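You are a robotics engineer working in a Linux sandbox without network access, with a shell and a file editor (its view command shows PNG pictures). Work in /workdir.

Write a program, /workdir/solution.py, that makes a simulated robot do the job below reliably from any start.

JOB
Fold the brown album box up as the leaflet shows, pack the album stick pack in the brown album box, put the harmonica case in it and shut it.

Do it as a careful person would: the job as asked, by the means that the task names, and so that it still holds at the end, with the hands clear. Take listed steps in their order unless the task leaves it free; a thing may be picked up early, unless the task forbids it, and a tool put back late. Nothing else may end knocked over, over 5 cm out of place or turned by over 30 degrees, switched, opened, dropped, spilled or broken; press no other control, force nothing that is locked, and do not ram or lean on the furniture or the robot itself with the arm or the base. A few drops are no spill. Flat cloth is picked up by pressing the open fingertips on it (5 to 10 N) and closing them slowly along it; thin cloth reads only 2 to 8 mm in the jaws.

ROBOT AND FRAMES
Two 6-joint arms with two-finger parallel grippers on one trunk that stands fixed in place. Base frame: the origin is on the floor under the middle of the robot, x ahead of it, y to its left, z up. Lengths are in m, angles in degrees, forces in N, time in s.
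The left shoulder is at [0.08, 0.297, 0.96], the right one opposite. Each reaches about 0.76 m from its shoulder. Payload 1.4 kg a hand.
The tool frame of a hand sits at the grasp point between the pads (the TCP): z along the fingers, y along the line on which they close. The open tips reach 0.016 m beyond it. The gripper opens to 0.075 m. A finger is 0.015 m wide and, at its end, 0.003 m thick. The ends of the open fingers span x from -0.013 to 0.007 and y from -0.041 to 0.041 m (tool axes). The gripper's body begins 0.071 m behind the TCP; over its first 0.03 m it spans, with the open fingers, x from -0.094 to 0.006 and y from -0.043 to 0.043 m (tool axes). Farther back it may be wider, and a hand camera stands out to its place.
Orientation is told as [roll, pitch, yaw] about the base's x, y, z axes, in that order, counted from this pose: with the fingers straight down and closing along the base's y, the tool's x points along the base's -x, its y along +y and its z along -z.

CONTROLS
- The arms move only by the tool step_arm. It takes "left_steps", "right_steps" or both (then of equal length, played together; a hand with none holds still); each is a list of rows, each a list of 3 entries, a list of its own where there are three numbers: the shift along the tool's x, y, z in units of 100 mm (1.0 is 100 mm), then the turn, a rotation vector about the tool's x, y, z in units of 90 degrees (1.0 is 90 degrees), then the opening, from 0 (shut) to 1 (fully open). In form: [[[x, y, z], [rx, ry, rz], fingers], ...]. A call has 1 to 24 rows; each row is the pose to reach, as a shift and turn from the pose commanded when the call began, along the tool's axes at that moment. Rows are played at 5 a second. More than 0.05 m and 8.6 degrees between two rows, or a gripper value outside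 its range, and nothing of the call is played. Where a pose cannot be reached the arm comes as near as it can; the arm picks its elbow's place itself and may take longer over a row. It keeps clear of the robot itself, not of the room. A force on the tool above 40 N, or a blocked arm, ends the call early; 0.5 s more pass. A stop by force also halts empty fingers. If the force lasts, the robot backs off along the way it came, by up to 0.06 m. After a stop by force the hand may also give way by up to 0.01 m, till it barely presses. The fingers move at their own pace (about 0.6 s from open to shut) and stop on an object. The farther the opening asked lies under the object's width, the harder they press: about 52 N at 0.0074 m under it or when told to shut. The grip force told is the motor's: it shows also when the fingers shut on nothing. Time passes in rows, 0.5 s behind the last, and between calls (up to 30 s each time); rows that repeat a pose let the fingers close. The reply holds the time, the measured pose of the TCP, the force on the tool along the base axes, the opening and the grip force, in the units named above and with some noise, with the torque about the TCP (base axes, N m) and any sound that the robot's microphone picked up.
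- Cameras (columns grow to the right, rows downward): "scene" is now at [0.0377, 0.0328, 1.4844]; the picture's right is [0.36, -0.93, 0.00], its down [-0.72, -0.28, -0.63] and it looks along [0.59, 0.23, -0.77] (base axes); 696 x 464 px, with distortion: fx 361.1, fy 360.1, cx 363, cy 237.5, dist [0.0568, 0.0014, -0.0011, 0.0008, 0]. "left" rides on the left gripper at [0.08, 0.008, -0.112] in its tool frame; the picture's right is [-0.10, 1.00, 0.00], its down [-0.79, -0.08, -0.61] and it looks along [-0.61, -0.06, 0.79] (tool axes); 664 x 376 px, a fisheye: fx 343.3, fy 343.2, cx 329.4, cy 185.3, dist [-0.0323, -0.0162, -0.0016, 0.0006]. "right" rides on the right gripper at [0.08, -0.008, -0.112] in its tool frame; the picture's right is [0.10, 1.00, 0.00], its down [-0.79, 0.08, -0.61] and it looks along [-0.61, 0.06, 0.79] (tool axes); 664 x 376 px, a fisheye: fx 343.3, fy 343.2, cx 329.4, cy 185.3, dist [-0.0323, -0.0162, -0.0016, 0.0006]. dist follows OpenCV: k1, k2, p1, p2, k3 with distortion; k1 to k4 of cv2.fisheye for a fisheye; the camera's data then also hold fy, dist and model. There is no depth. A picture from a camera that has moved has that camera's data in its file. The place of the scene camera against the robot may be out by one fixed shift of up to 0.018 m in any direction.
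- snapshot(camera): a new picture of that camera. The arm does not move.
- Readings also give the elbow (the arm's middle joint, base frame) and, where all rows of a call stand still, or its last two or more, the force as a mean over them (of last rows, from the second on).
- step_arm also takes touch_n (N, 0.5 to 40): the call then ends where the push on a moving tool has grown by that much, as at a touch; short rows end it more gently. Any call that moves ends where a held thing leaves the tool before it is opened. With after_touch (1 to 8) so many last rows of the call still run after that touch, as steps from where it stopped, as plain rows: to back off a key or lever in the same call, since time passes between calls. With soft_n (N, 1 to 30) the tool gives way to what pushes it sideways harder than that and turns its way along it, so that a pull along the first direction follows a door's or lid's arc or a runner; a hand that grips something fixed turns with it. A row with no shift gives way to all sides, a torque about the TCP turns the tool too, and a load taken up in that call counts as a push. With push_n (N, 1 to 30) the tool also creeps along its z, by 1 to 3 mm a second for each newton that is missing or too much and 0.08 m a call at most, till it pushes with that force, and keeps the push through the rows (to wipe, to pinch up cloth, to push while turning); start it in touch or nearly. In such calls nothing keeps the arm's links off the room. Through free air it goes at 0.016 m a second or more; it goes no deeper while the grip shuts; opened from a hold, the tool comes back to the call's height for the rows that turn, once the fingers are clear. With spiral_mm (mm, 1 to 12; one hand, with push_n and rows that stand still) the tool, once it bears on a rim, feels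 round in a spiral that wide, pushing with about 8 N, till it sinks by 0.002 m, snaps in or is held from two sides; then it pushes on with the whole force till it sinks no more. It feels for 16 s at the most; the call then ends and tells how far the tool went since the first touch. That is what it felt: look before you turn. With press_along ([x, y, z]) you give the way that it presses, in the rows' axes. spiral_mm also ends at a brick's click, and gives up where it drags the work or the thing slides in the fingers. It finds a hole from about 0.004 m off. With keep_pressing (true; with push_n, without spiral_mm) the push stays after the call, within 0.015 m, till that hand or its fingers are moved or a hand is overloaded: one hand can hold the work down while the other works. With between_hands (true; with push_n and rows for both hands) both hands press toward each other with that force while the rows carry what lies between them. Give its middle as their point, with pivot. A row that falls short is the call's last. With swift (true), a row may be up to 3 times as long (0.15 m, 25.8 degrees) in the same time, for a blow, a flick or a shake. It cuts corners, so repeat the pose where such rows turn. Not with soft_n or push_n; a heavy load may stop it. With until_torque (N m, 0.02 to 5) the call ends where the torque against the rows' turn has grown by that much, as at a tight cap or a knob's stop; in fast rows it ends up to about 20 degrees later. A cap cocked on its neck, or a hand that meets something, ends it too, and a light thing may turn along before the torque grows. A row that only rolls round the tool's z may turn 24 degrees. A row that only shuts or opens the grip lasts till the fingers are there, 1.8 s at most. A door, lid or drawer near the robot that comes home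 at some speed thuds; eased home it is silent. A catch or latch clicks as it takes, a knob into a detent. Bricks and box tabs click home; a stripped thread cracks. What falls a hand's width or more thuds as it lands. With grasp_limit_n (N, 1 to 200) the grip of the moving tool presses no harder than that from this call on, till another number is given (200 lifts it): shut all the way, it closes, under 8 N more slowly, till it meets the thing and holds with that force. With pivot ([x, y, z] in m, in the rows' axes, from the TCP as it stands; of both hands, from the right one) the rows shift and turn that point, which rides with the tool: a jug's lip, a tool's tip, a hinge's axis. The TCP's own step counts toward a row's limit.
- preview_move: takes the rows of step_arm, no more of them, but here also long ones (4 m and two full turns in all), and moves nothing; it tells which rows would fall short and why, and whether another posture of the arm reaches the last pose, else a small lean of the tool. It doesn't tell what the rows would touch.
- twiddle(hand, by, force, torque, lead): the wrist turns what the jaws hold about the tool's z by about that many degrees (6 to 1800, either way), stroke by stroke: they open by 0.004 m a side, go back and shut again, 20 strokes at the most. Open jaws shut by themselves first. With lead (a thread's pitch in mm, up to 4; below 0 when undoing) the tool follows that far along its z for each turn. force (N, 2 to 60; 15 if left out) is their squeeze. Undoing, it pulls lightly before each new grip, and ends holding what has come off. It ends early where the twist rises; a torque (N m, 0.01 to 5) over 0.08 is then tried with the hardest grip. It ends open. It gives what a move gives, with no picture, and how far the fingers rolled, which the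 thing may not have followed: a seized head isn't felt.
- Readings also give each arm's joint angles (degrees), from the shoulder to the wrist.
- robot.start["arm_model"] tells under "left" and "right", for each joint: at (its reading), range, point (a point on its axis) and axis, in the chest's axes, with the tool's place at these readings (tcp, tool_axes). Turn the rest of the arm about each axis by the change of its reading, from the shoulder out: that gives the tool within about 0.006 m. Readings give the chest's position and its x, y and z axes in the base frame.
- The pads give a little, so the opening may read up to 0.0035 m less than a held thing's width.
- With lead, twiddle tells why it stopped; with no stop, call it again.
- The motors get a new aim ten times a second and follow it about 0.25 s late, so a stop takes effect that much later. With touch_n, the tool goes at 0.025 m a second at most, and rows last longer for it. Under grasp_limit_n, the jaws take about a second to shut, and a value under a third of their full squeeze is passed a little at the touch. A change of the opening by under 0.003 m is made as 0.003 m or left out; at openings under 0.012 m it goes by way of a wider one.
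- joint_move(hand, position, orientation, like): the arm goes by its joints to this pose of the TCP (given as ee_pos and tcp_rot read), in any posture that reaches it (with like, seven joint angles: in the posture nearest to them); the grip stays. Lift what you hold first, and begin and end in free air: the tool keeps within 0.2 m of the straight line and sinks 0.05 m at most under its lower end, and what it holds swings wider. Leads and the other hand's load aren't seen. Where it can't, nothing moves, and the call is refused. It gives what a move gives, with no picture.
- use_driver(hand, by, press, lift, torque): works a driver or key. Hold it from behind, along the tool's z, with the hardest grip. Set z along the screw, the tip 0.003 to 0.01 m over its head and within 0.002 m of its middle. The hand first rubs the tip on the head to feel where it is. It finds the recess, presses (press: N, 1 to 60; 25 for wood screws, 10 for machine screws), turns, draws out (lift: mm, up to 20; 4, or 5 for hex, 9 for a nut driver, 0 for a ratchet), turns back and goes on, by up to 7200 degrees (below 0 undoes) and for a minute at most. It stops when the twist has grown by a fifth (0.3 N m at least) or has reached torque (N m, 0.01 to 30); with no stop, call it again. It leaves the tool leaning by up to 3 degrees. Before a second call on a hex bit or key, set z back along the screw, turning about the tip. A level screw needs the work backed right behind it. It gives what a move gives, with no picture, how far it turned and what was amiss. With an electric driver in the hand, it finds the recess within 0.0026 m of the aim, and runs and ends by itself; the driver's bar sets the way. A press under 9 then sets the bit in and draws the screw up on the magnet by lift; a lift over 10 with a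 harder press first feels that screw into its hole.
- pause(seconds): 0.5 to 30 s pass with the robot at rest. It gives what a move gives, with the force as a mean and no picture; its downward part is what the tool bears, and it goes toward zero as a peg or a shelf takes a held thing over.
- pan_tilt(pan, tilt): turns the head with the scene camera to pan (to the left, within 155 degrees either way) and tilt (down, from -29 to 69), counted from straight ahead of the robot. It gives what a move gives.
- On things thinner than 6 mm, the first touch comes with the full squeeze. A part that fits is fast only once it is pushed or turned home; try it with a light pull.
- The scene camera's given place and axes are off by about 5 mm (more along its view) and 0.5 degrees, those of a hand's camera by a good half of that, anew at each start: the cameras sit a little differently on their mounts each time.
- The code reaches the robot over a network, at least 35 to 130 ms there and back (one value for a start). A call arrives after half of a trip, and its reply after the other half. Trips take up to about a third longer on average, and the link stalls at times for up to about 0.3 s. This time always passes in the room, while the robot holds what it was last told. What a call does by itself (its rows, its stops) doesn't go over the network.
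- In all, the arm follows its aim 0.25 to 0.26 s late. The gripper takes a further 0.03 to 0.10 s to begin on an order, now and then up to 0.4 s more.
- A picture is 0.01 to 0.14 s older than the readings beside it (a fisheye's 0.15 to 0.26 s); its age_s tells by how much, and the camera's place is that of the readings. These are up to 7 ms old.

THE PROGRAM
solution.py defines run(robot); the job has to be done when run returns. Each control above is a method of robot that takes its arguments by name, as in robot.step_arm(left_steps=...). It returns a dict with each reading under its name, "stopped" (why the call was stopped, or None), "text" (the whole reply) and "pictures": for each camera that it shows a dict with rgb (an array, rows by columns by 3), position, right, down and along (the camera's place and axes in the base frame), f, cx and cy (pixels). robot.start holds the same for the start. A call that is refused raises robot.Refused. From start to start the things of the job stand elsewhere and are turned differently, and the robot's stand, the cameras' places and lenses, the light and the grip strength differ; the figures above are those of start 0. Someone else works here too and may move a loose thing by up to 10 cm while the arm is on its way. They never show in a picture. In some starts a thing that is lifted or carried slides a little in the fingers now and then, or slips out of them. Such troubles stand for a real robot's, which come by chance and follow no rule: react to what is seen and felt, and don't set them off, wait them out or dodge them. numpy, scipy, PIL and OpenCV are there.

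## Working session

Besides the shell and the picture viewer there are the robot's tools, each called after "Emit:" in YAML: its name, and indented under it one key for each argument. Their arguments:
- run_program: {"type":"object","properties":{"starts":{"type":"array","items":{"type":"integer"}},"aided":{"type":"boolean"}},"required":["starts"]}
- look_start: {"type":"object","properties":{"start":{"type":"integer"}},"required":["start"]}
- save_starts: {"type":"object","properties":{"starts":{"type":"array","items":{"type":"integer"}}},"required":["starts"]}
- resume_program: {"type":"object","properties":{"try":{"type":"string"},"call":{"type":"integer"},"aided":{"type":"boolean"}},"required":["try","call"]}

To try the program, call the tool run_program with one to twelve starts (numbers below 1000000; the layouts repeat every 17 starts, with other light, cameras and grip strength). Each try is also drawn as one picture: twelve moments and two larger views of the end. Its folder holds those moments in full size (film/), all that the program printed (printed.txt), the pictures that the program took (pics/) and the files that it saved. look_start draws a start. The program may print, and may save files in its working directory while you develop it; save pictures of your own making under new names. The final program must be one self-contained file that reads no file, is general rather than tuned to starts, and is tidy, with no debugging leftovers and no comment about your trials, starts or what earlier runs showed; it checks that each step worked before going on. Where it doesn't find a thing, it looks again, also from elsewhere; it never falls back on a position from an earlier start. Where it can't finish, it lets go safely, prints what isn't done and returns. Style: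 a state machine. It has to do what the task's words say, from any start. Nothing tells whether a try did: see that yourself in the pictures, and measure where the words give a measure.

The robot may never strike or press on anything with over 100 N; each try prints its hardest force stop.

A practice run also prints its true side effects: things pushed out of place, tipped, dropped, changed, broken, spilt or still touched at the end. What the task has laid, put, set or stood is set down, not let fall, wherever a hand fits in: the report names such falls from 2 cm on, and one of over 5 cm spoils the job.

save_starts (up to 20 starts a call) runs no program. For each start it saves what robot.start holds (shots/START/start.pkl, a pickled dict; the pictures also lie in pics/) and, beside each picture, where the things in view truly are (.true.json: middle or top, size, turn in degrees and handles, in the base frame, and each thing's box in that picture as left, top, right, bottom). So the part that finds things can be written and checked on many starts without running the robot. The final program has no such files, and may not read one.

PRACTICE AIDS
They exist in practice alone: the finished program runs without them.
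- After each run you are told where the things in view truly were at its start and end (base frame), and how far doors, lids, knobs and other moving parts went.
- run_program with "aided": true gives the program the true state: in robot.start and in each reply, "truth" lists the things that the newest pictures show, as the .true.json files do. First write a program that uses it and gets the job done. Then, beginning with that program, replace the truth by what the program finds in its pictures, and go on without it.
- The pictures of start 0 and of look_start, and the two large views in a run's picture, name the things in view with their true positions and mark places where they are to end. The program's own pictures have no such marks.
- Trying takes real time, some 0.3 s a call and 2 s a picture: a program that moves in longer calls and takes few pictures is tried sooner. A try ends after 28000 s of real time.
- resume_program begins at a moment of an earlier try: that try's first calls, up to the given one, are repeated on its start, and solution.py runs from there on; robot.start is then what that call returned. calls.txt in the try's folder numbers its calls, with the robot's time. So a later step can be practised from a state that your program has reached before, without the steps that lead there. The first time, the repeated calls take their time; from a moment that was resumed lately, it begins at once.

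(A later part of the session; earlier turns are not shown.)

```bash
cd /workdir/runs; for d in $(ls -d * | tail -2); do echo $d; cat $d/log.txt; done
```

```text
015_start10
21 touch B [-26.4   3.2] A [51.5  0.1] th -2.3 w 75.0 g 0  box(396,147,2,z0,t0)
22 squeeze B [-25.9   0.3] A [42.8 -2. ] th -1.9 w 65.7 g 18  box(396,149,2,z1,t0)
23 phi 12 th 5 w 66 B [-24.8   0.2] A [43.   6.3] th 5.1 w 65.1 g 20 flap=12 box(396,149,2,z1,t0)
24 phi 30 th 16 w 64 B [-15.7   1.6] A [39.2 19. ] th 17.5 w 54.6 g 11 flap=26 box(396,147,2,z1,t0)
25 phi 60 th 36 w 58 B [-12.6   3.2] A [16.9 24.8] th 36.2 w 33.5 g 0 flap=9 box(397,147,2,z1,t0)
26 open B [-15.7   2.3] A [45.3 49.9] th 38.0 w 74.4 g 0 flap=9 box(397,146,2,z1,t0)
27 back B [-17.3   2.4] A [60.6  5.4] th 2.2 w 75.0 g 0 flap=9 box(397,146,2,z1,t0)
29 again B [-14.2   1.5] A [48.3  1.5] th 0.1 w 59.5 g 0 flap=9 box(397,146,2,z1,t0)
30 phi 75 th 49 w 47 B [-5.4  5.2] A [21.7 38.1] th 50.5 w 39.7 g 5 flap=65 box(397,144,2,z1,t0)
31 phi 92 th 63 w 42 B [-4.9  6.8] A [12.  42.6] th 64.6 w 36.6 g 10 flap=73 box(397,140,2,z1,t0)
32 open B [-8.6  2.8] A [24.5 72.7] th 64.6 w 74.4 g 0 flap=34 box(397,139,2,z1,t0)
33 back B [-10.1   2.6] A [67.9  4.7] th 1.5 w 75.0 g 0 flap=32 box(397,139,2,z1,t0)
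35 off B [-16.7  83. ] A [61.3 83.3] th 0.2 w 75.0 g 0 flap=32 box(397,138,2,z1,t0)
42 touch B [-23.1   2.1] A [54.8 -1.7] th -2.8 w 75.0 g 0  box(397,138,2,z1,t0)
43 squeeze B [-22.9  -1.6] A [48. -4.] th -2.0 w 67.9 g 21  box(398,138,2,z0,t0)
44 phi 12 th 6 w 69 B [-21.4  -1.3] A [48.6  5.7] th 5.7 w 67.3 g 18 sR=12 box(398,138,2,z0,t0)
45 phi 30 th 18 w 67 B [-17.2  -1.3] A [31.1 14. ] th 17.6 w 47.7 g 0 sR=8 box(396,138,2,z0,t0)
  STOP 46 step_arm stopped in row 5 (left hand): the arm was blocked (hand on something outside); the commanded pose is now the measured one
46 phi 60 th 39 w 60 B [-7.6 10.5] A [21.2 35.8] th 41.3 w 35.3 g 0 sR=8 box(397,139,2,z0,t0)
47 open B [-26.3   0.5] A [34.7 47.7] th 37.7 w 74.1 g 0 sR=8 box(389,139,1,z0,t0)
48 back B [-26.5   0.1] A [50.9 -1.7] th -1.3 w 74.4 g 0 sR=8 box(388,139,1,z0,t0)
50 off B [-28.2  71.8] A [49.1 67.9] th -2.9 w 74.4 g 0 sR=8 box(388,139,1,z0,t0)
flap=32 box(388,139,1,z0,t0)
015_start16
21 touch B [-26.2   3.4] A [51.5  0.3] th -2.2 w 74.8 g 0  box(441,158,19,z0,t0)
22 squeeze B [-24.4   2.9] A [44.4  0.9] th -1.7 w 65.8 g 15  box(440,160,19,z1,t0)
23 phi 12 th 5 w 66 B [-23.4   2.3] A [44.4  8.5] th 5.3 w 65.1 g 16 flap=11 box(440,160,19,z1,t0)
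24 phi 30 th 16 w 64 B [-22.1   3.3] A [40.8 22.8] th 17.2 w 62.9 g 15 flap=31 box(440,160,19,z1,t0)
25 phi 60 th 36 w 57 B [-20.8   4.8] A [25.4 40.4] th 37.6 w 55.4 g 8 flap=63 box(440,160,19,z1,t0)
26 open B [-21.    2.3] A [40.  49.4] th 37.6 w 74.1 g 0 flap=28 box(441,159,19,z1,t0)
27 back B [-21.6   2.7] A [55.9  4.7] th 1.5 w 74.6 g 0 flap=28 box(441,159,19,z1,t0)
29 again B [-20.8   2.8] A [38.5  2.2] th -0.6 w 56.3 g 0 flap=28 box(441,159,19,z1,t0)
30 phi 75 th 30 w 47 B [-17.7   4.1] A [21.2 26.7] th 30.2 w 42.0 g 1 flap=81 box(441,159,19,z1,t0)
31 phi 92 th 41 w 41 B [-16.7   4.7] A [ 0.6 19.2] th 40.0 w 19.6 g 0 flap=121 box(441,159,19,z1,t0)
32 open B [-19.8   2.1] A [37.8 54.1] th 42.1 w 74.6 g 0 flap=62 box(441,159,19,z1,t0)
33 back B [-19.7   2.7] A [58.3  3.8] th 0.8 w 75.0 g 0 flap=62 box(441,159,19,z1,t0)
35 off B [-21.7  81.6] A [56.3 81.8] th 0.1 w 75.0 g 0 flap=62 box(441,159,19,z1,t0)
38 grip B [ 1.9 12.4] A [ 6.5 10. ] th -28.4 w 2.2 g 53 flap=61 box(442,158,19,z1,t0)
39 to 90 B [-2.4 11.5] A [ 2.8 11.5] th -0.2 w 2.2 g 53 flap=89 box(442,159,19,z1,t0)
40    free B [-5.7 24.3] A [19.  11.3] th -27.9 w 24.9 g 0 flap=62 box(442,157,19,z1,t0)
41 grip B [ 2.6 17.5] A [ 7.2 15. ] th -28.5 w 2.2 g 53 flap=61 box(444,156,19,z1,t0)
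42 to 105 B [-10.   16.7] A [-5. 18.] th 13.9 w 2.2 g 53 flap=103 box(444,156,19,z1,t0)
43    free B [-11.5  21.6] A [15.9 15.4] th -12.8 w 25.1 g 0 flap=62 box(445,153,19,z0,t0)
44 grip B [ 0.7 18. ] A [ 5.3 15.5] th -28.5 w 2.2 g 54 flap=61 box(446,155,19,z1,t0)
45 to 105 B [-11.5  17. ] A [-6.5 18.2] th 13.4 w 2.2 g 53 flap=103 box(445,155,19,z1,t0)
46 held B [-11.4  17. ] A [-6.4 18.2] th 13.5 w 2.2 g 53 flap=103 box(445,155,19,z1,t0)
47    free B [-11.3  22. ] A [15.9 15.8] th -13.0 w 24.9 g 0 flap=62 box(446,152,19,z1,t0)
48 grip B [ 0.1 18.4] A [ 4.6 15.9] th -28.5 w 2.2 g 53 flap=61 box(445,154,19,z0,t0)
49 to 120 B [-17.2  14.8] A [-12.6  17.3] th 28.8 w 2.2 g 53 flap=118 box(441,153,19,z1,t0)
50    free B [-16.1  18.6] A [12.  19.6] th 2.2 w 25.1 g 0 flap=63 box(442,147,19,z0,t0)
51 grip B [ 0.6 19.6] A [ 5.1 17.1] th -28.2 w 2.2 g 53 flap=61 box(442,151,19,z0,t0)
52 to 135 B [-16.2  12. ] A [-12.5  15.7] th 44.7 w 2.2 g 53 flap=134 box(435,157,18,z0,t0)
53    free B [-19.6  12.7] A [ 7.2 21.2] th 17.4 w 25.1 g 0 flap=71 box(439,144,19,z1,t0)
54 grip B [-0.8 15.6] A [ 4.1 13.9] th -19.1 w 2.2 g 46 flap=71 box(440,155,19,z1,t0)
55 to 150 B [-14.5   5.3] A [-11.9   9.8] th 59.5 w 2.2 g 46 flap=149 box(439,157,19,z1,t0)
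56    free B [-21.8   8.1] A [ 1.5 22.9] th 32.4 w 24.6 g 0 flap=85 box(440,143,18,z1,t0)
57 later B [-21.4   8.3] A [ 1.9 23.1] th 32.4 w 24.6 g 0 flap=84 box(440,143,18,z1,t0)
59 off B [-25.4  82.5] A [52.4 82.4] th -0.1 w 74.8 g 0 flap=77 box(440,143,18,z1,t0)
  look left share 0.41 93
66 touch B [-28.4   5.2] A [49.3  2.9] th -1.7 w 74.8 g 0  box(442,143,18,z1,t0)
67 squeeze B [-13.3   1.9] A [37.   1.4] th -0.6 w 47.3 g 7  box(441,142,18,z0,t0)
  STOP 68 step_arm stopped in row 2 (left hand): the arm was blocked (hand on something outside); the commanded pose is now the measured one
68 phi 12 th 5 w 74 B [ 9.  16.9] A [59.5 28.4] th 12.8 w 48.8 g 0  box(441,143,18,z1,t0)
69 phi 30 th 17 w 72 B [-18.2   2.8] A [30.4 16.9] th 16.2 w 47.7 g 0  box(440,143,18,z0,t0)
  STOP 70 step_arm stopped in row 4 (left hand): the arm was blocked (hand on something outside); the commanded pose is now the measured one
70 phi 60 th 37 w 65 B [-11.7  12.1] A [22.  38.9] th 38.5 w 40.0 g 0  box(437,142,18,z0,t0)
71 open B [-25.1   2.3] A [36.8 48.8] th 36.9 w 74.4 g 0  box(433,140,18,z0,t0)
72 back B [-38.2  -6.8] A [ 39.5 -10.1] th -2.4 w 74.8 g 0  box(432,139,18,z0,t0)
  TEXT 74 left hand out of reach, approached as far as the arm can: row 7 (row 7: joint 4 at its end (1 is at the shoulder); short by 0.023 m and 1.0 degrees)
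74 off B [-37.7  59.8] A [40.2 56. ] th -2.8 w 75.0 g 0  box(432,140,18,z0,t0)
flap=77 box(432,140,18,z0,t0)
```

```bash
cd /workdir; ls; ls dev dev/src runs; wc -l dev/src/* dev/*.py; cat dev/mk.sh; cat dev/src/10_geom.py dev/src/20_card.py
```

```text
dev
pics
runs
shots
solution.py
start0
dev:
base0.py
base1.py
cal1.py
cal2.py
cal3.py
dbg.py
e1.py
e2.py
e3.py
fing.py
geo.py
lay.py
lib.py
mk.sh
mock.py
mont.py
src
t.py
tools.py
vis.py
xp.py

dev/src:
10_geom.py
20_card.py
30_est.py
40_arm.py

runs:
002_start6
003_start6
004_start4
005_start4
006_start15
007_start15
007_start2
008_start14
008_start15
009_start14
009_start15
010_start14
011_start14
011_start15
012_start10
012_start16
012_start4
012_start8
013_start10
013_start8
014_start10
014_start8
015_start10
015_start16
   147 dev/src/10_geom.py
   116 dev/src/20_card.py
   264 dev/src/30_est.py
   156 dev/src/40_arm.py
    51 dev/base0.py
   115 dev/base1.py
    17 dev/cal1.py
    36 dev/cal2.py
    36 dev/cal3.py
    30 dev/dbg.py
    32 dev/e1.py
    28 dev/e2.py
    51 dev/e3.py
    44 dev/fing.py
    16 dev/geo.py
    22 dev/lay.py
   713 dev/lib.py
    46 dev/mock.py
    21 dev/mont.py
    22 dev/t.py
    34 dev/tools.py
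   114 dev/vis.py
    32 dev/xp.py
  2143 total
#!/bin/bash
# mk.sh [extra files]: library + dbg + extras -> solution.py and dev/lib.py
cd /workdir/dev; cat src/[1-7]*.py dbg.py > lib.py; cat lib.py "$@" > ../solution.py; python3 -m py_compile ../solution.py; rm -rf ../__pycache__
import cv2
import numpy as np
from scipy import ndimage

# Lengths in the base frame are metres, those on the card are millimetres, angles are degrees.
TABLE = 0.74
EX, EY, EZ = np.eye(3)
RAD = np.pi / 180


# ---------------------------------------------------------------- rotations and cameras

def unit(v):
    v = np.asarray(v, float)
    return v / (np.linalg.norm(v, axis=-1, keepdims=True) + 1e-12)


def rot(vector):
    """Rotation matrix of a rotation vector in degrees."""
    return cv2.Rodrigues(np.asarray(vector, float) * RAD)[0]


def rotvec(R):
    """Rotation vector, in degrees, of a rotation matrix."""
    v = np.array([R[2, 1] - R[1, 2], R[0, 2] - R[2, 0], R[1, 0] - R[0, 1]]) / 2
    sine, cosine = np.linalg.norm(v), (np.trace(R) - 1) / 2
    if cosine < -0.99:
        return cv2.Rodrigues(R)[0].ravel() / RAD
    return v * (np.arctan2(sine, cosine) / (sine + 1e-12) / RAD)


def sin(a):
    return np.sin(a * RAD)


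def cos(a):
    return np.cos(a * RAD)


def wrap(a, period=360):
    return (a + period / 2) % period - period / 2


DOWN = np.diag([-1.0, 1.0, -1.0])


def from_rpy(rpy):
    return rot(EZ * rpy[2]) @ rot(EY * rpy[1]) @ rot(EX * rpy[0]) @ DOWN


def to_rpy(R):
    M = R @ DOWN
    return np.array([np.arctan2(M[2, 1], M[2, 2]), -np.arcsin(M[2, 0]), np.arctan2(M[1, 0], M[0, 0])]) / RAD


class Camera:
    """A lens at a place; the rows of `axes` are the picture's right, down and along."""

    def __init__(self, picture, place, axes, lens=(0, 0, 0)):
        self.place, self.axes = place, axes
        self.size = picture["rgb"].shape[1::-1]
        self.focal = np.array([picture["f"], picture["fy"]]) * (1 + lens[0] / 100)
        self.middle = np.array([picture["cx"] + lens[1], picture["cy"] + lens[2]])
        self.dist = np.array(picture["dist"], float)
        self.fisheye = picture["model"] == "fisheye"

    def project(self, points):
        q = (points - self.place) @ self.axes.T
        d = self.dist
        if self.fisheye:
            r = np.hypot(q[..., 0], q[..., 1]) + 1e-12
            t = np.arctan2(r, q[..., 2])
            s = np.minimum(t * t, 2.5)
            flat = q[..., :2] * (t * (1 + s * (d[0] + s * (d[1] + s * (d[2] + s * d[3])))) / r)[..., None]
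        else:
            depth = np.maximum(q[..., 2], 1e-3)
            x, y = np.clip(q[..., 0] / depth, -3, 3), np.clip(q[..., 1] / depth, -3, 3)
            s = x * x + y * y
            k = 1 + s * (d[0] + s * (d[1] + s * d[4]))
            flat = np.stack([x * k + 2 * d[2] * x * y + d[3] * (s + 2 * x * x),
                             y * k + d[2] * (s + 2 * y * y) + 2 * d[3] * x * y], -1)
        return flat * self.focal + self.middle

    def inside(self, pixels, border=4):
        return ((pixels > border) & (pixels < np.array(self.size) - 1 - border)).all(-1)


def sample(image, pixels):
    return ndimage.map_coordinates(image, [pixels[..., 1], pixels[..., 0]], order=1, mode="nearest")


# ---------------------------------------------------------------- the arms' geometry

ROOT = {"left": np.array([0.06, 0.3, 0.96]), "right": np.array([0.06, -0.3, 0.96])}
UPPER, FORE, FORE_BEND = 0.264, np.hypot(0.245, 0.06), np.arctan2(0.06, 0.245) / RAD
JOINT_LOW = np.array([-148, -88, 2, -88, 2, -118.0])
JOINT_HIGH = np.array([148, 118, 175, 88, 178, 118.0])
STIFFNESS = np.array([80, 80, 80, 10, 10, 10.0]) * RAD      # N m a degree
TIP_Z, TIP_THICK, FULL_OPEN = 0.016, 0.003, 0.075
TIP = np.array([0, 0, TIP_Z])
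ROLL_TO_TOOL = np.array([[0, 0, 1], [0, 1, 0], [-1, 0, 0.0]])


def forward(hand, q):
    """Place and axes of the tool, and a point on and the direction of each joint's axis."""
    points, axes = np.empty((6, 3)), np.empty((6, 3))
    p, R = ROOT[hand], np.eye(3)
    links = ((0, 0, 0), (0.02, 0, 0), (0, 0, UPPER), (0.245, 0, 0.06), (0.074, 0, 0), (0, 0, 0))
    turns = ((EZ, q[0]), (EY, q[1]), (EY, q[2] - 90), (EY, q[3]), (-EZ, q[4] - 90), (EX, q[5]))
    for i, (link, (axis, angle)) in enumerate(zip(links, turns)):
        p = p + R @ link
        R = R @ rot(axis * angle)
        points[i], axes[i] = p, R @ axis
    return p + R @ (0.1663, 0, -0.044), R @ ROLL_TO_TOOL, points, axes


def inverse(hand, p, R):
    """Joint angles for a tool pose, and by how many mm the arm is short of being stretched out."""
    along = R[:, 2]
    wrist = p - 0.1663 * along - 0.044 * R[:, 0] - ROOT[hand]
    q1 = np.arctan2(wrist[1], wrist[0])
    out, side = np.array([np.cos(q1), np.sin(q1), 0]), np.array([-np.sin(q1), np.cos(q1), 0])
    dip = np.arctan2(-along[2], along @ out)
    u, w = wrist @ out - 0.074 * np.cos(dip) - 0.02, wrist[2] + 0.074 * np.sin(dip)
    span = np.hypot(u, w)
    bend = np.arccos(np.clip((span ** 2 - UPPER ** 2 - FORE ** 2) / (2 * UPPER * FORE), -1, 1))
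    q2 = (np.arctan2(u, w) - np.arctan2(FORE * np.sin(bend), UPPER + FORE * np.cos(bend))) / RAD
    q3 = bend / RAD + FORE_BEND
    x0 = -np.sin(dip) * out - np.cos(dip) * EZ
    roll = np.arctan2(R[:, 1] @ -x0, R[:, 0] @ x0) / RAD
    q = [q1 / RAD, q2, q3, dip / RAD - (q2 + q3 - 90), 90 - np.arcsin(np.clip(along @ side, -1, 1)) / RAD, roll]
    return np.array(q), (UPPER + FORE - span) * 1000


def joint_room(hand, p, R):
    """How far a pose is from the arm's limits (degrees or mm, whichever is less)."""
    q, slack = inverse(hand, p, R)
    return min((q - JOINT_LOW).min(), (JOINT_HIGH - q).min(), slack)


def gravity_torque(hand, q):
    p, R, points, axes = forward(hand, q)
    middles = np.array([(points[1] + points[2]) / 2, (points[2] + points[3]) / 2, points[4],
                        points[5] + axes[5] * 0.04, p + R @ (-0.04, 0, -0.1)])
    masses = np.triu(np.tile([1.2, 1.0, 0.45, 0.4, 0.7], (6, 1)), -1)
    arms = masses @ middles - masses.sum(1)[:, None] * points
    return 9.81 * (arms[:, 0] * axes[:, 1] - arms[:, 1] * axes[:, 0])


# ---------------------------------------------------------------- the card

THICK = 3.0
HALF_X, HALF_Y, WALL = 96.6, 81.7, 49.0
SIDES = (("L", -1), ("R", 1))


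def cut_pattern():
    """Each panel's parent, a point of its crease, its way out from there and its outline, flat, in mm."""
    def band(x0, y0, x1, y1):
        return [(-x0, y0), (x0, y0), (x1, y1), (-x1, y1)]

    panels = {
        "base": (None, None, None, band(HALF_X, -HALF_Y, HALF_X, HALF_Y)),
        "front": ("base", (0, -HALF_Y), (0, -1), band(98, -HALF_Y, 98, -132)),
        "top": ("front", (0, -130.6), (0, -1), band(95, -130.6, 95, -137.1)),
        "inner": ("top", (0, -137.1), (0, -1), band(93.9, -137.1, 91.5, -186.1)),
        "back": ("base", (0, HALF_Y), (0, 1), band(HALF_X, HALF_Y, HALF_X, 131.8)),
        "lid": ("back", (0, 130.6), (0, 1), band(93.8, 130.6, 93.8, 285)),
        "flap": ("lid", (0, 283.7), (0, 1), band(88.7, 283.7, 76.5, 327)),
    }
    halves = {
        "tab": ("inner", (0, -186.1), (0, -1), [(37, -186.1), (72, -186.1), (72, -189), (37, -189)]),
        "side": ("base", (HALF_X, 0), (1, 0), [(HALF_X, -78.3), (145.8, -78.3), (145.8, 78.3), (HALF_X, 78.3)]),
        "front ear": ("side", (121, -78.3), (0, -1),
                      [(99, -78.3), (144.2, -78.3), (144.2, -118.5), (134, -139.2), (99, -139.2)]),
        "back ear": ("side", (121, 78.3), (0, 1), [(99, 78.3), (144.2, 78.3), (144.2, 115), (134.4, 135), (99, 135)]),
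        "wing": ("lid", (92, 207), (1, 0), [(92, 136.3), (102, 139.4), (111.6, 146.3), (122.8, 160.6),
                                            (134.2, 182), (134.2, 262), (92, 278.9)]),
    }
    for tag, s in SIDES:
        for name, (parent, crease, out, outline) in halves.items():
            panels[f"{name} {tag}"] = (f"side {tag}" if parent == "side" else parent, (s * crease[0], crease[1]),
                                       (s * out[0], out[1]), [(s * x, y) for x, y in outline])
    return panels


PANELS = cut_pattern()
NAMES = list(PANELS)
CREASES = [name for name in NAMES[1:] if not name.startswith("tab")]


class Card:
    """The blank as hinged slabs, with sample points along their edges."""

    def __init__(self, step=4.0):
        self.planes, rows = [], []
        for i, name in enumerate(NAMES):
            outline = np.array(PANELS[name][3], float)
            planes = [(0, 0, 1, THICK), (0, 0, -1, 0)]
            for a, b in zip(outline, np.roll(outline, -1, 0)):
                t = unit(b - a)
                m = np.array([t[1], -t[0]])
                m *= np.sign(m @ (a - outline.mean(0)))
                planes.append((*m, 0, m @ a))
                count = max(1, int(np.linalg.norm(b - a) / step))
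                for k in range(count):
                    p = a + (b - a) * (k + 0.5) / count
                    rows += [(i, *p, z, *t, 0, *m, 0, 0, 0, up) for z, up in ((0, -1), (THICK, 1))]
            self.planes.append(np.array(planes, float))
        rows = np.array(rows)
        self.panel = rows[:, 0].astype(int)
        self.point, self.tangent, self.outward, self.normal = np.split(rows[:, 1:], 4, axis=1)
        self.point = self.point / 1000

    @staticmethod
    def frames(pose, angles):
        """Rotation and offset of each panel, from the flat pattern into the base frame."""
        placed = {"base": (rot(EZ * pose[2]), np.array([pose[0] / 1000, pose[1] / 1000, TABLE]))}
        for name in NAMES[1:]:
            parent, crease, out, _ = PANELS[name]
            R, o = placed[parent]
            turn = rot(np.array([out[1], -out[0], 0]) * angles.get(name, 0.0))
            h = np.array([*crease, THICK / 2]) / 1000
            placed[name] = (R @ turn, o + R @ (h - turn @ h))
        return np.array([placed[n][0] for n in NAMES]), np.array([placed[n][1] for n in NAMES])

    def points(self, frames, which):
        i = self.panel[which]
        return np.einsum("nij,nj->ni", frames[0][i], self.point[which]) + frames[1][i]

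    def cast(self, frames, origin, rays):
        """The panel that each ray meets first (-1 for none) and how far away."""
        nearest, who = np.full(len(rays), 9.0), np.full(len(rays), -1)
        for i, planes in enumerate(self.planes):
            slope = rays @ frames[0][i] @ planes[:, :3].T
            gap = planes[:, 3] / 1000 - planes[:, :3] @ ((origin - frames[1][i]) @ frames[0][i])
            t = gap / np.where(abs(slope) < 1e-9, 1e-9, slope)
            enter, leave = np.where(slope < 0, t, -9).max(1), np.where(slope >= 0, t, 9).min(1)
            hit = (enter < leave) & (enter > 0) & (enter < nearest)
            nearest[hit], who[hit] = enter[hit], i
        return who, nearest

    def contours(self, frames, camera, among=None):
        """Visible contour samples: their numbers, pixels, outward normals and whether no card lies beyond."""
        which = np.arange(len(self.panel)) if among is None else np.flatnonzero(among)
        R, world = frames[0][self.panel[which]], self.points(frames, which)
        t, m, n = (np.einsum("nij,nj->ni", R, v[which]) for v in (self.tangent, self.outward, self.normal))
        view, pixels = world - camera.place, camera.project(world)
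        keep = (((view * m).sum(1) < 0) != ((view * n).sum(1) < 0)) & camera.inside(pixels)
        keep &= view @ camera.axes[2] > 0.03
        which, world, view, pixels, t, away = (a[keep] for a in (which, world, view, pixels, t, m + n))
        out = unit(np.cross(t, view))
        out *= np.sign((out * away).sum(1))[:, None]
        far = np.linalg.norm(view, axis=1)
        probes = np.vstack([view - out * 0.0004, view + out * 0.0012, view + out * far[:, None] * 0.012])
        who, depth = (a.reshape(3, -1) for a in self.cast(frames, camera.place, unit(probes)))
        normals = unit((camera.project(world + t * 0.001) - pixels)[:, ::-1] * (1, -1))
        normals *= np.sign((normals * (camera.project(world + out * 0.001) - pixels)).sum(1))[:, None]
        keep = (who[0] == self.panel[which]) & (abs(depth[0] - far) < 0.012) & (depth[1:] > far + 0.008).all(0)
        return which[keep], pixels[keep], normals[keep], (who[1:] < 0).all(0)[keep]


CARD = Card()
```

```bash
cd /workdir/dev; cat src/30_est.py src/40_arm.py
```

```text
# ---------------------------------------------------------------- pictures

def finger_outline(sign):
    """Points and directions along the contour of a fully open fingertip, in the tool frame."""
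    corners = np.array([(-23.8, 37.8, -6), (-6, 37.8, 16), (5.4, 37.8, 16), (5.4, 40.7, 16), (5.4, 44.7, -6)])
    corners = corners * (1, sign, 1) / 1000
    shares = (np.linspace(0, 0.85, 9), np.linspace(0.2, 0.8, 7), np.linspace(0.4, 0.6, 3), np.linspace(0.12, 1, 12))
    steps = np.diff(corners, axis=0)
    return (np.vstack([c + np.outer(k, d) for c, d, k in zip(corners, steps, shares)]),
            np.vstack([np.tile(d, (len(k), 1)) for d, k in zip(steps, shares)]))


def paint_hull(mask, camera, corners):
    i, j = np.triu_indices(len(corners), 1)
    k = np.linspace(0, 1, 6)[:, None, None]
    points = (corners[i] * k + corners[j] * (1 - k)).reshape(-1, 3)
    points = points[(points - camera.place) @ camera.axes[2] > 0.005]
    if len(points) > 2:
        cv2.fillConvexPoly(mask, cv2.convexHull(camera.project(points).astype(np.int32)), 1)


def hand_hulls(width):
    w = width / 2
    finger = np.array([(0.006, w, 0.017), (-0.008, w, 0.017), (0.006, w + 0.003, 0.017), (-0.008, w + 0.003, 0.017),
                       (0.006, w, -0.062), (-0.09, w, -0.062), (0.006, w + 0.019, -0.062), (-0.09, w + 0.01, -0.062)])
    reach = max(0.045, w + 0.02)
    body = np.array([(x, y, z) for x in (-0.094, 0.007) for y in (-reach, reach) for z in (-0.068, -0.1)])
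    return [finger, finger * (1, -1, 1), body]


CUBE = np.array([(x, y, z) for x in (-1, 1) for y in (-1, 1) for z in (-1, 1)], float)
PLATFORM = (np.array([-0.3, -0.43, 0.80]), np.array([0.168, 0.43, 0.895]))


def step_along(image, blind, pixels, normals, reach, least):
    """For each pixel, how far along its normal the image falls most steeply, and whether it does at all."""
    k = np.arange(-reach - 2, reach + 2.01, 0.5)
    grid = pixels[:, None] + normals[:, None] * k[None, :, None]
    aside = (normals[:, ::-1] * (1.5, -1.5))[:, None]
    profile = (sample(image, grid) + sample(image, grid + aside) + sample(image, grid - aside)) / 3
    fall = np.where(sample(blind, grid[:, 3:-3]) > 0, 0, profile[:, :-6] - profile[:, 6:])
    k = k[3:-3]
    best = np.clip(np.argmax(fall * (1 - 0.3 * (k / (reach + 1)) ** 2), 1), 1, len(k) - 2)
    a, b, c = (fall[np.arange(len(best)), best + i] for i in (-1, 0, 1))
    shift = k[best] + np.clip(0.25 * (a - c) / np.minimum(a - 2 * b + c, -1e-6), -0.5, 0.5)
    return shift, (b > least) & (a > 0) & (c > 0)


class View:
    """One picture with the arms' readings at that time."""

    def __init__(self, name, picture, arms):
        self.name, self.picture, self.arms = name, picture, arms
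        self.rgb = cv2.GaussianBlur(picture["rgb"].astype(np.float32), (0, 0), 0.7)
        self.brown = (self.rgb[..., 0] - self.rgb[..., 2]) / (self.rgb.sum(2) + 25)
        self.blind = None


# ---------------------------------------------------------------- what is known of the arms, cameras and card

class Belief:
    """Kalman filter over the errors of arms and cameras, the card's place and its creases' angles."""

    FLEX = np.array([0, 0.03, 0.02, 0.4, 0.9, 0.7])       # degrees a N m that the readings miss
    PLAY = np.array([0.2, 0.05, 0.02, 0.05, 0.05, 0.04])   # degrees that a link trails its motor
    ARM = ([(0, s) for s in (1, 1.5, 2, 3.5, 1.5, 3.5)]                              # joint zeros
           + [(0, 12), (0, 6), (0, 4), (0, 0.4), (-0.7, 0.6), (0, 0.3)]              # root
           + [(0, s) for s in (2.3, 2.3, 3.6, 0.3, 0.3, 0.3)]                        # camera mount
           + [(-0.4, 0.2), (0, 0.8), (-1.8, 0.9)])                                   # lens
    SCENE = [(0, s) for s in (12, 12, 14, 0.6, 0.6, 0.6, 0.5)]
    JITTER = (0.35, 0.35, 0.35, 0.1, 0.1, 0.1)

    def __init__(self, start):
        blocks = {"left": self.ARM, "right": self.ARM, "scene": self.SCENE, "box": [(0, 1)] * 3,
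                  "creases": [(0, 0.05)] * len(CREASES), "jitter": [(0, s) for s in self.JITTER]}
        ends = np.cumsum([len(b) for b in blocks.values()])
        self.part = {name: np.arange(end - len(b), end) for (name, b), end in zip(blocks.items(), ends)}
        prior = np.array(sum(blocks.values(), []), float)
        self.x, self.cov = prior[:, 0].copy(), np.diag(prior[:, 1] ** 2)
        self.mount = {}
        for hand in ROOT:
            picture, R = start["pictures"][hand], from_rpy(start[hand + "_tcp_rot"])
            axes = np.array([picture["right"], picture["down"], picture["along"]], float)
            self.mount[hand] = ((np.array(picture["position"]) - start[hand + "_ee_pos"]) @ R, axes @ R)

    # -- the card

    @property
    def box(self):
        return self.x[self.part["box"]]

    def angles(self, x=None):
        return dict(zip(CREASES, (self.x if x is None else x)[self.part["creases"]]))

    def frames(self, x=None):
        x = self.x if x is None else x
        return CARD.frames(x[self.part["box"]], self.angles(x))

    def slot(self, crease):
        return self.part["creases"][CREASES.index(crease)]

    def reset(self, index, value, spread):
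        index = np.atleast_1d(index)
        self.x[index] = value
        self.cov[index, :] = self.cov[:, index] = 0
        self.cov[index, index] = np.square(spread)

    def loosen(self, index, spread):
        self.cov[index, index] += np.square(spread)

    # -- the arms

    def link_error(self, hand, q, lag, load, x=None):
        zeros = (self.x if x is None else x)[self.part[hand][:6]]
        return zeros + self.FLEX * (gravity_torque(hand, q) + load) - self.PLAY * lag

    def root_error(self, hand, x=None):
        e = (self.x if x is None else x)[self.part[hand][6:12]]
        return e[:3] / 1000, rot(e[3:])

    def true_tool(self, hand, q, lag, load, x=None):
        p, R = forward(hand, q + self.link_error(hand, q, lag, load, x))[:2]
        shift, turn = self.root_error(hand, x)
        return ROOT[hand] + shift + turn @ (p - ROOT[hand]), turn @ R

    def link_angles(self, hand, p, R):
        """Angles of the links that put the tool truly at this pose, and the arm's slack."""
        shift, turn = self.root_error(hand)
        return inverse(hand, ROOT[hand] + (p - ROOT[hand] - shift) @ turn, turn.T @ R)

    # -- the cameras

    def camera(self, view, x=None):
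        """The camera of a view and, for a hand's camera, the tool's pose."""
        x = self.x if x is None else x
        e, jitter, picture = x[self.part[view.name]], x[self.part["jitter"]], view.picture
        if view.name == "scene":
            axes = np.array([picture["right"], picture["down"], picture["along"]], float)
            place = np.array(picture["position"]) + (e[:3] + jitter[:3]) / 1000
            return Camera(picture, place, rot(e[3:6] + jitter[3:] / 5) @ axes, (e[6], 0, 0)), None
        p, R = self.true_tool(view.name, *view.arms[view.name][:3], x)
        p, R = p + jitter[:3] / 1000, rot(jitter[3:]) @ R
        place, axes = self.mount[view.name]
        place = p + R @ (place + e[12:15] @ axes / 1000)
        return Camera(picture, place, rot(e[15:18]).T @ axes @ R.T, e[18:21]), (p, R)

    def admit(self, view):
        """Starts work on a new picture and marks the pixels that the robot covers."""
        self.reset(self.part["jitter"], 0, self.JITTER)
        camera, _ = self.camera(view)
        mask = np.zeros(view.brown.shape, np.uint8)
        for hand, (q, lag, load, width) in view.arms.items():
            p, R = self.true_tool(hand, q, lag, load)
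            for hull in hand_hulls(width):
                paint_hull(mask, camera, hull @ R.T + p)
            joints = forward(hand, q)[2]
            limbs = [(joints[0] - EZ * 0.06, joints[1]), (joints[1], joints[2]), (joints[2], joints[3])]
            if hand != view.name:
                limbs += [(joints[3], joints[4]), (joints[4], p + R @ (-0.044, 0, -0.11))]
                paint_hull(mask, camera, np.vstack([CUBE * 0.025 + (0.08, 0, -0.12), (-0.04, 0, -0.14)]) @ R.T + p)
            for a, b in limbs[:2 if hand == view.name else None]:
                paint_hull(mask, camera, np.vstack([a + CUBE * 0.036, b + CUBE * 0.036]))
        low, high = PLATFORM
        for y in np.linspace(low[1], high[1], 9)[:-1]:
            corners = [(x, y + dy, z) for x in (0.0, high[0]) for dy in (0, high[1] / 4) for z in (low[2], high[2])]
            paint_hull(mask, camera, np.array(corners))
        if camera.fisheye:
            rows, columns = np.indices(mask.shape)
            mask[np.hypot(columns - camera.middle[0], rows - camera.middle[1]) > 335] = 1
        view.blind = cv2.dilate(mask, np.ones((7, 7), np.uint8)).astype(np.float32)

    def solve(self, residual, used, start, scale):
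        """Robust iterated update from the present belief; gives the new state and its covariance."""
        x = start.copy()
        for _ in range(3):
            r = residual(x)
            J = np.empty((len(r), len(used)))
            for k, i in enumerate(used):
                y = x.copy()
                y[i] += 0.01
                J[:, k] = (residual(y) - r) / 0.01
            weight = 1 / (1 + (r / scale) ** 2) / max(scale, 0.8) ** 2
            info = J.T @ (J * weight[:, None])
            gain = self.cov[:, used] @ np.linalg.inv(np.eye(len(used)) + info @ self.cov[np.ix_(used, used)])
            x = self.x + gain @ (info @ (x - self.x)[used] - J.T @ (weight * r))
        cov = self.cov - gain @ info @ self.cov[used]
        return x, (cov + cov.T) / 2

    def fit_fingers(self, view):
        """Learns how a hand's camera is mounted from the open fingertips in its picture."""
        camera, (p, R) = self.camera(view)
        red = view.rgb[..., 0] / 200
        level = np.log(red + 0.05)
        shifts = np.stack(np.meshgrid(*[np.arange(-18, 19.0)] * 2), -1).reshape(-1, 1, 2)
        found = []
        for sign in (1, -1):
            points, along = finger_outline(sign)
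            pixels = camera.project(points @ R.T + p)
            normals = unit((camera.project((points + along * 0.01) @ R.T + p) - pixels)[:, ::-1] * (1, -1))
            normals *= np.sign(((pixels - pixels.mean(0)) * normals).sum())
            rise = sample(level, pixels + shifts + normals * 2) - sample(level, pixels + shifts - normals * 2)
            score = np.minimum(rise, 0.6).mean(1)
            if score.max() < 0.45:
                return False
            pixels = pixels + shifts[score.argmax()]
            shift, ok = step_along(red, np.zeros_like(red), pixels, -normals, 3, 0.06)
            found.append((points[ok], (pixels - normals * shift[:, None])[ok], normals[ok]))
        points, targets, normals = (np.vstack(a) for a in zip(*found))

        def residual(x):
            seen, (p, R) = self.camera(view, x)
            return ((seen.project(points @ R.T + p) - targets) * normals).sum(1)

        x = self.x
        for scale in (10, 2, 1):
            x, cov = self.solve(residual, self.part[view.name][12:], x, scale)
        if np.median(abs(residual(x))) > 0.5:
            return False
        self.x, self.cov = x, cov
        return True

    def unknowns(self, view):
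        loose = [i for i in self.part["creases"] if self.cov[i, i] > 0.01]
        return np.concatenate([self.part[view.name], self.part["box"], self.part["jitter"], loose]).astype(int)

    def align(self, view, span):
        """Slides and turns the card's contour over the picture; gives pixel pairs for the best overlay."""
        camera, _ = self.camera(view)
        which, pixels, normals, free = CARD.contours(self.frames(), camera)
        which, pixels, normals = which[free], pixels[free], normals[free]
        level = cv2.GaussianBlur(np.clip((view.brown - 0.09) / 0.05, -1, 1) * (1 - view.blind), (0, 0), 2.5)
        shifts = np.stack(np.meshgrid(*[np.arange(-span, span + 1, 4.0)] * 2), -1).reshape(-1, 1, 2)
        best = (-np.inf, None)
        for turn in np.arange(-6, 6.1, 2):
            turned = (pixels - camera.middle) @ rot(EZ * turn)[:2, :2] + camera.middle
            at, n = turned[::3] + shifts, normals[::3] * 5
            score = ((sample(level, at - n) - sample(level, at + n)) * camera.inside(at)).sum(1)
            if score.max() > best[0]:
                best = (score.max(), turned + shifts[score.argmax()])
        return which, best[1], normals

    def fit_card(self, view, reaches, span=0):
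        """Fits the card's contour to a picture; gives the state, its covariance and the share that fits."""
        used, x, cov, share = self.unknowns(view), self.x, self.cov, 0.0

        def residual(x):
            return ((self.camera(view, x)[0].project(CARD.points(self.frames(x), which)) - targets) * normals).sum(1)

        if span:
            which, targets, normals = self.align(view, span)
            x, cov = self.solve(residual, used, x, 10)
        for reach in reaches:
            which, pixels, normals, free = CARD.contours(self.frames(x), self.camera(view, x)[0])
            free &= sample(view.blind, pixels) == 0
            if free.sum() < 20:
                return self.x, self.cov, 0.0, 0
            which, pixels, normals = which[free], pixels[free], normals[free]
            shift, ok = step_along(view.brown, view.blind, pixels, normals, reach, 0.05)
            which, targets, normals = which[ok], (pixels + normals * shift[:, None])[ok], normals[ok]
            x, cov = self.solve(residual, used, x, 0.25 * reach)
            share = (abs(residual(x)) < 1.2).sum() / len(ok)
        return x, cov, share, len(ok)


# ---------------------------------------------------------------- moving the arms

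class Pose:
    """A point of the tool at a place, with the tool's axes, its opening and the push that it is to give."""

    def __init__(self, at, R, width, point=TIP, push=(0, 0, 0), twist=(0, 0, 0), aim=None):
        self.at, self.R, self.width, self.point = np.asarray(at, float), R, width, np.asarray(point, float)
        self.push, self.twist = np.asarray(push, float), np.asarray(twist, float)
        self.aim = width if aim is None else aim        # the opening that is asked for

    @property
    def tcp(self):
        return self.at - self.R @ self.point

    def but(self, **changes):
        fields = dict(vars(self), aim=None) if "width" in changes else vars(self)
        return Pose(**{**fields, **changes})

    def towards(self, other, k):
        mixed = {name: value + (getattr(other, name) - value) * k for name, value in vars(self).items()}
        return Pose(**{**mixed, "R": self.R @ rot(rotvec(self.R.T @ other.R) * k)})


class Arm:
    """Turns true poses into commands that allow for the soft joints and their friction."""

    def __init__(self, hand, rig):
        self.hand, self.rig = hand, rig
        self.stiction = np.array([0.15, 0.3, 0.35, 0.45, 0.45, 0.3])
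        self.command = self.read()
        self.opening = min(FULL_OPEN, self.width)
        self.drift = np.zeros(6)
        self.push, self.twist, self.load = np.zeros(3), np.zeros(3), np.zeros(6)

    def read(self):
        return np.array(self.rig.reply[self.hand + "_ee_pos"]), from_rpy(self.rig.reply[self.hand + "_tcp_rot"])

    @property
    def q(self):
        return inverse(self.hand, *self.read())[0]

    @property
    def width(self):
        return self.rig.reply[self.hand + "_gripper_width"]

    def friction(self, q, load=0):
        return self.stiction + 0.07 * abs(gravity_torque(self.hand, q) + load) / STIFFNESS

    def strain(self):
        return inverse(self.hand, *self.command)[0] - self.q

    def state(self):
        q = self.q
        lag = np.clip((self.strain() + self.load / STIFFNESS) / self.friction(q, self.load), -1, 1)
        return q, lag, self.load, self.width

    def tool(self):
        return self.rig.belief.true_tool(self.hand, *self.state()[:3])

    def here(self, point=TIP):
        p, R = self.tool()
        return Pose(p + R @ point, R, self.width, point, self.push, self.twist, self.opening)

    def felt(self, point=TIP):
        """The push that the tool gives at this point, from how far the joints trail their commands."""
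        q = self.q
        p, R, points, axes = forward(self.hand, q)
        friction = self.friction(q, self.load)
        lever = np.cross(axes, p + R @ point - points) / (STIFFNESS * friction)[:, None]
        return np.linalg.lstsq(lever, self.strain() / friction - self.drift, rcond=None)[0]

    def motor_angles(self, pose):
        """The readings at which the tool truly has this pose, and the load on the joints there."""
        belief = self.rig.belief
        q = belief.link_angles(self.hand, pose.tcp, pose.R)[0]
        p, R, points, axes = forward(self.hand, q)
        load = -(np.cross(axes, p + R @ pose.point - points) @ pose.push + axes @ pose.twist)
        return q - belief.link_error(self.hand, q, 0, load), load

    def plan(self, way, speed, spin, start=None):
        """Commands, five a second, along straight lines through the poses of `way`."""
        last = start or self.here(way[0].point)
        before, rows, (p0, R0) = self.motor_angles(last)[0], [], self.command
        for goal in way:
            count = max(np.linalg.norm(goal.at - last.at) / speed, np.linalg.norm(rotvec(last.R.T @ goal.R)) / spin,
                        np.linalg.norm(goal.push - last.push) / 25, 0.01)
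            count = int(np.ceil(count * 5))
            for k in range(1, count + 1):
                pose = last.towards(goal, k / count)
                q, self.load = self.motor_angles(pose)
                self.drift = np.clip(self.drift + (q - before) / 0.1, -1, 1)
                give = self.drift * (self.friction(q, self.load) + Belief.PLAY) - self.load / STIFFNESS
                p, R = forward(self.hand, q + give)[:2]
                turn = rotvec(R0.T @ R)
                parts = int(max(np.linalg.norm(p - p0) / 0.047, np.linalg.norm(turn) / 8.3)) + 1
                rows += [(p0 + (p - p0) * j / parts, R0 @ rot(turn * j / parts), pose.aim) for j in range(1, parts + 1)]
                before, p0, R0 = q, p, R
            last = goal
        self.push, self.twist = last.push, last.twist
        return rows

    def glide(self, *way, speed=0.08, spin=35, dwell=0, start=None, **options):
        rows = self.plan(way, speed, spin, start)
        return self.rig.play({self: rows + rows[-1:] * dwell}, **options)

    def jump(self, pose):
        """A quick move by the joints, through free air."""
        before, q = self.q, self.motor_angles(pose)[0]
        self.drift = np.clip((q - before) / 0.5, -1, 1)
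        p, R = forward(self.hand, q + self.drift * self.friction(q))[:2]
        self.rig.call("joint_move", hand=self.hand, position=p.tolist(), orientation=to_rpy(R).tolist())
        self.push, self.twist, self.load = np.zeros(3), np.zeros(3), np.zeros(6)
        self.command = self.read() if self.rig.reply["stopped"] else (p, R)
        if not self.rig.reply["stopped"]:
            excess = np.clip(self.strain() * self.drift - self.friction(q), -0.3, 0.3)
            self.stiction = np.maximum(self.stiction + 0.15 * excess * (abs(q - before) > 3), 0.05)
        return not self.rig.reply["stopped"]


class Rig:
    """The robot with its latest readings."""

    def __init__(self, robot):
        self.robot, self.reply = robot, robot.start
        self.belief = Belief(robot.start)
        self.arms = {hand: Arm(hand, self) for hand in ROOT}

    def call(self, control, **arguments):
        self.reply = {**self.reply, **getattr(self.robot, control)(**arguments)}
        return self.reply

    def play(self, plans, **options):
        """Sends planned commands; tells whether all of them were played."""
        length = max(len(rows) for rows in plans.values())
        for first in range(0, length, 24):
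            parts = {arm: (rows + rows[-1:] * length)[first:min(first + 24, length)] for arm, rows in plans.items()}
            steps = {}
            for arm, rows in parts.items():
                p0, R0 = arm.command
                steps[arm.hand + "_steps"] = [[((p - p0) @ R0 * 10).tolist(), (rotvec(R0.T @ R) / 90).tolist(),
                                               float(np.clip(aim / FULL_OPEN, 0, 1))] for p, R, aim in rows]
            reply = self.call("step_arm", **steps, **options)
            cut_short = reply["stopped"] or "out of reach" in reply["text"]
            for arm, rows in parts.items():
                arm.command, arm.opening = (arm.read() if cut_short else rows[-1][:2]), rows[-1][2]
            if cut_short:
                return False
        return True

    def view(self, name):
        picture = self.call("snapshot", camera=name)["pictures"][name]
        view = View(name, picture, {hand: arm.state() for hand, arm in self.arms.items()})
        self.belief.admit(view)
        return view
```

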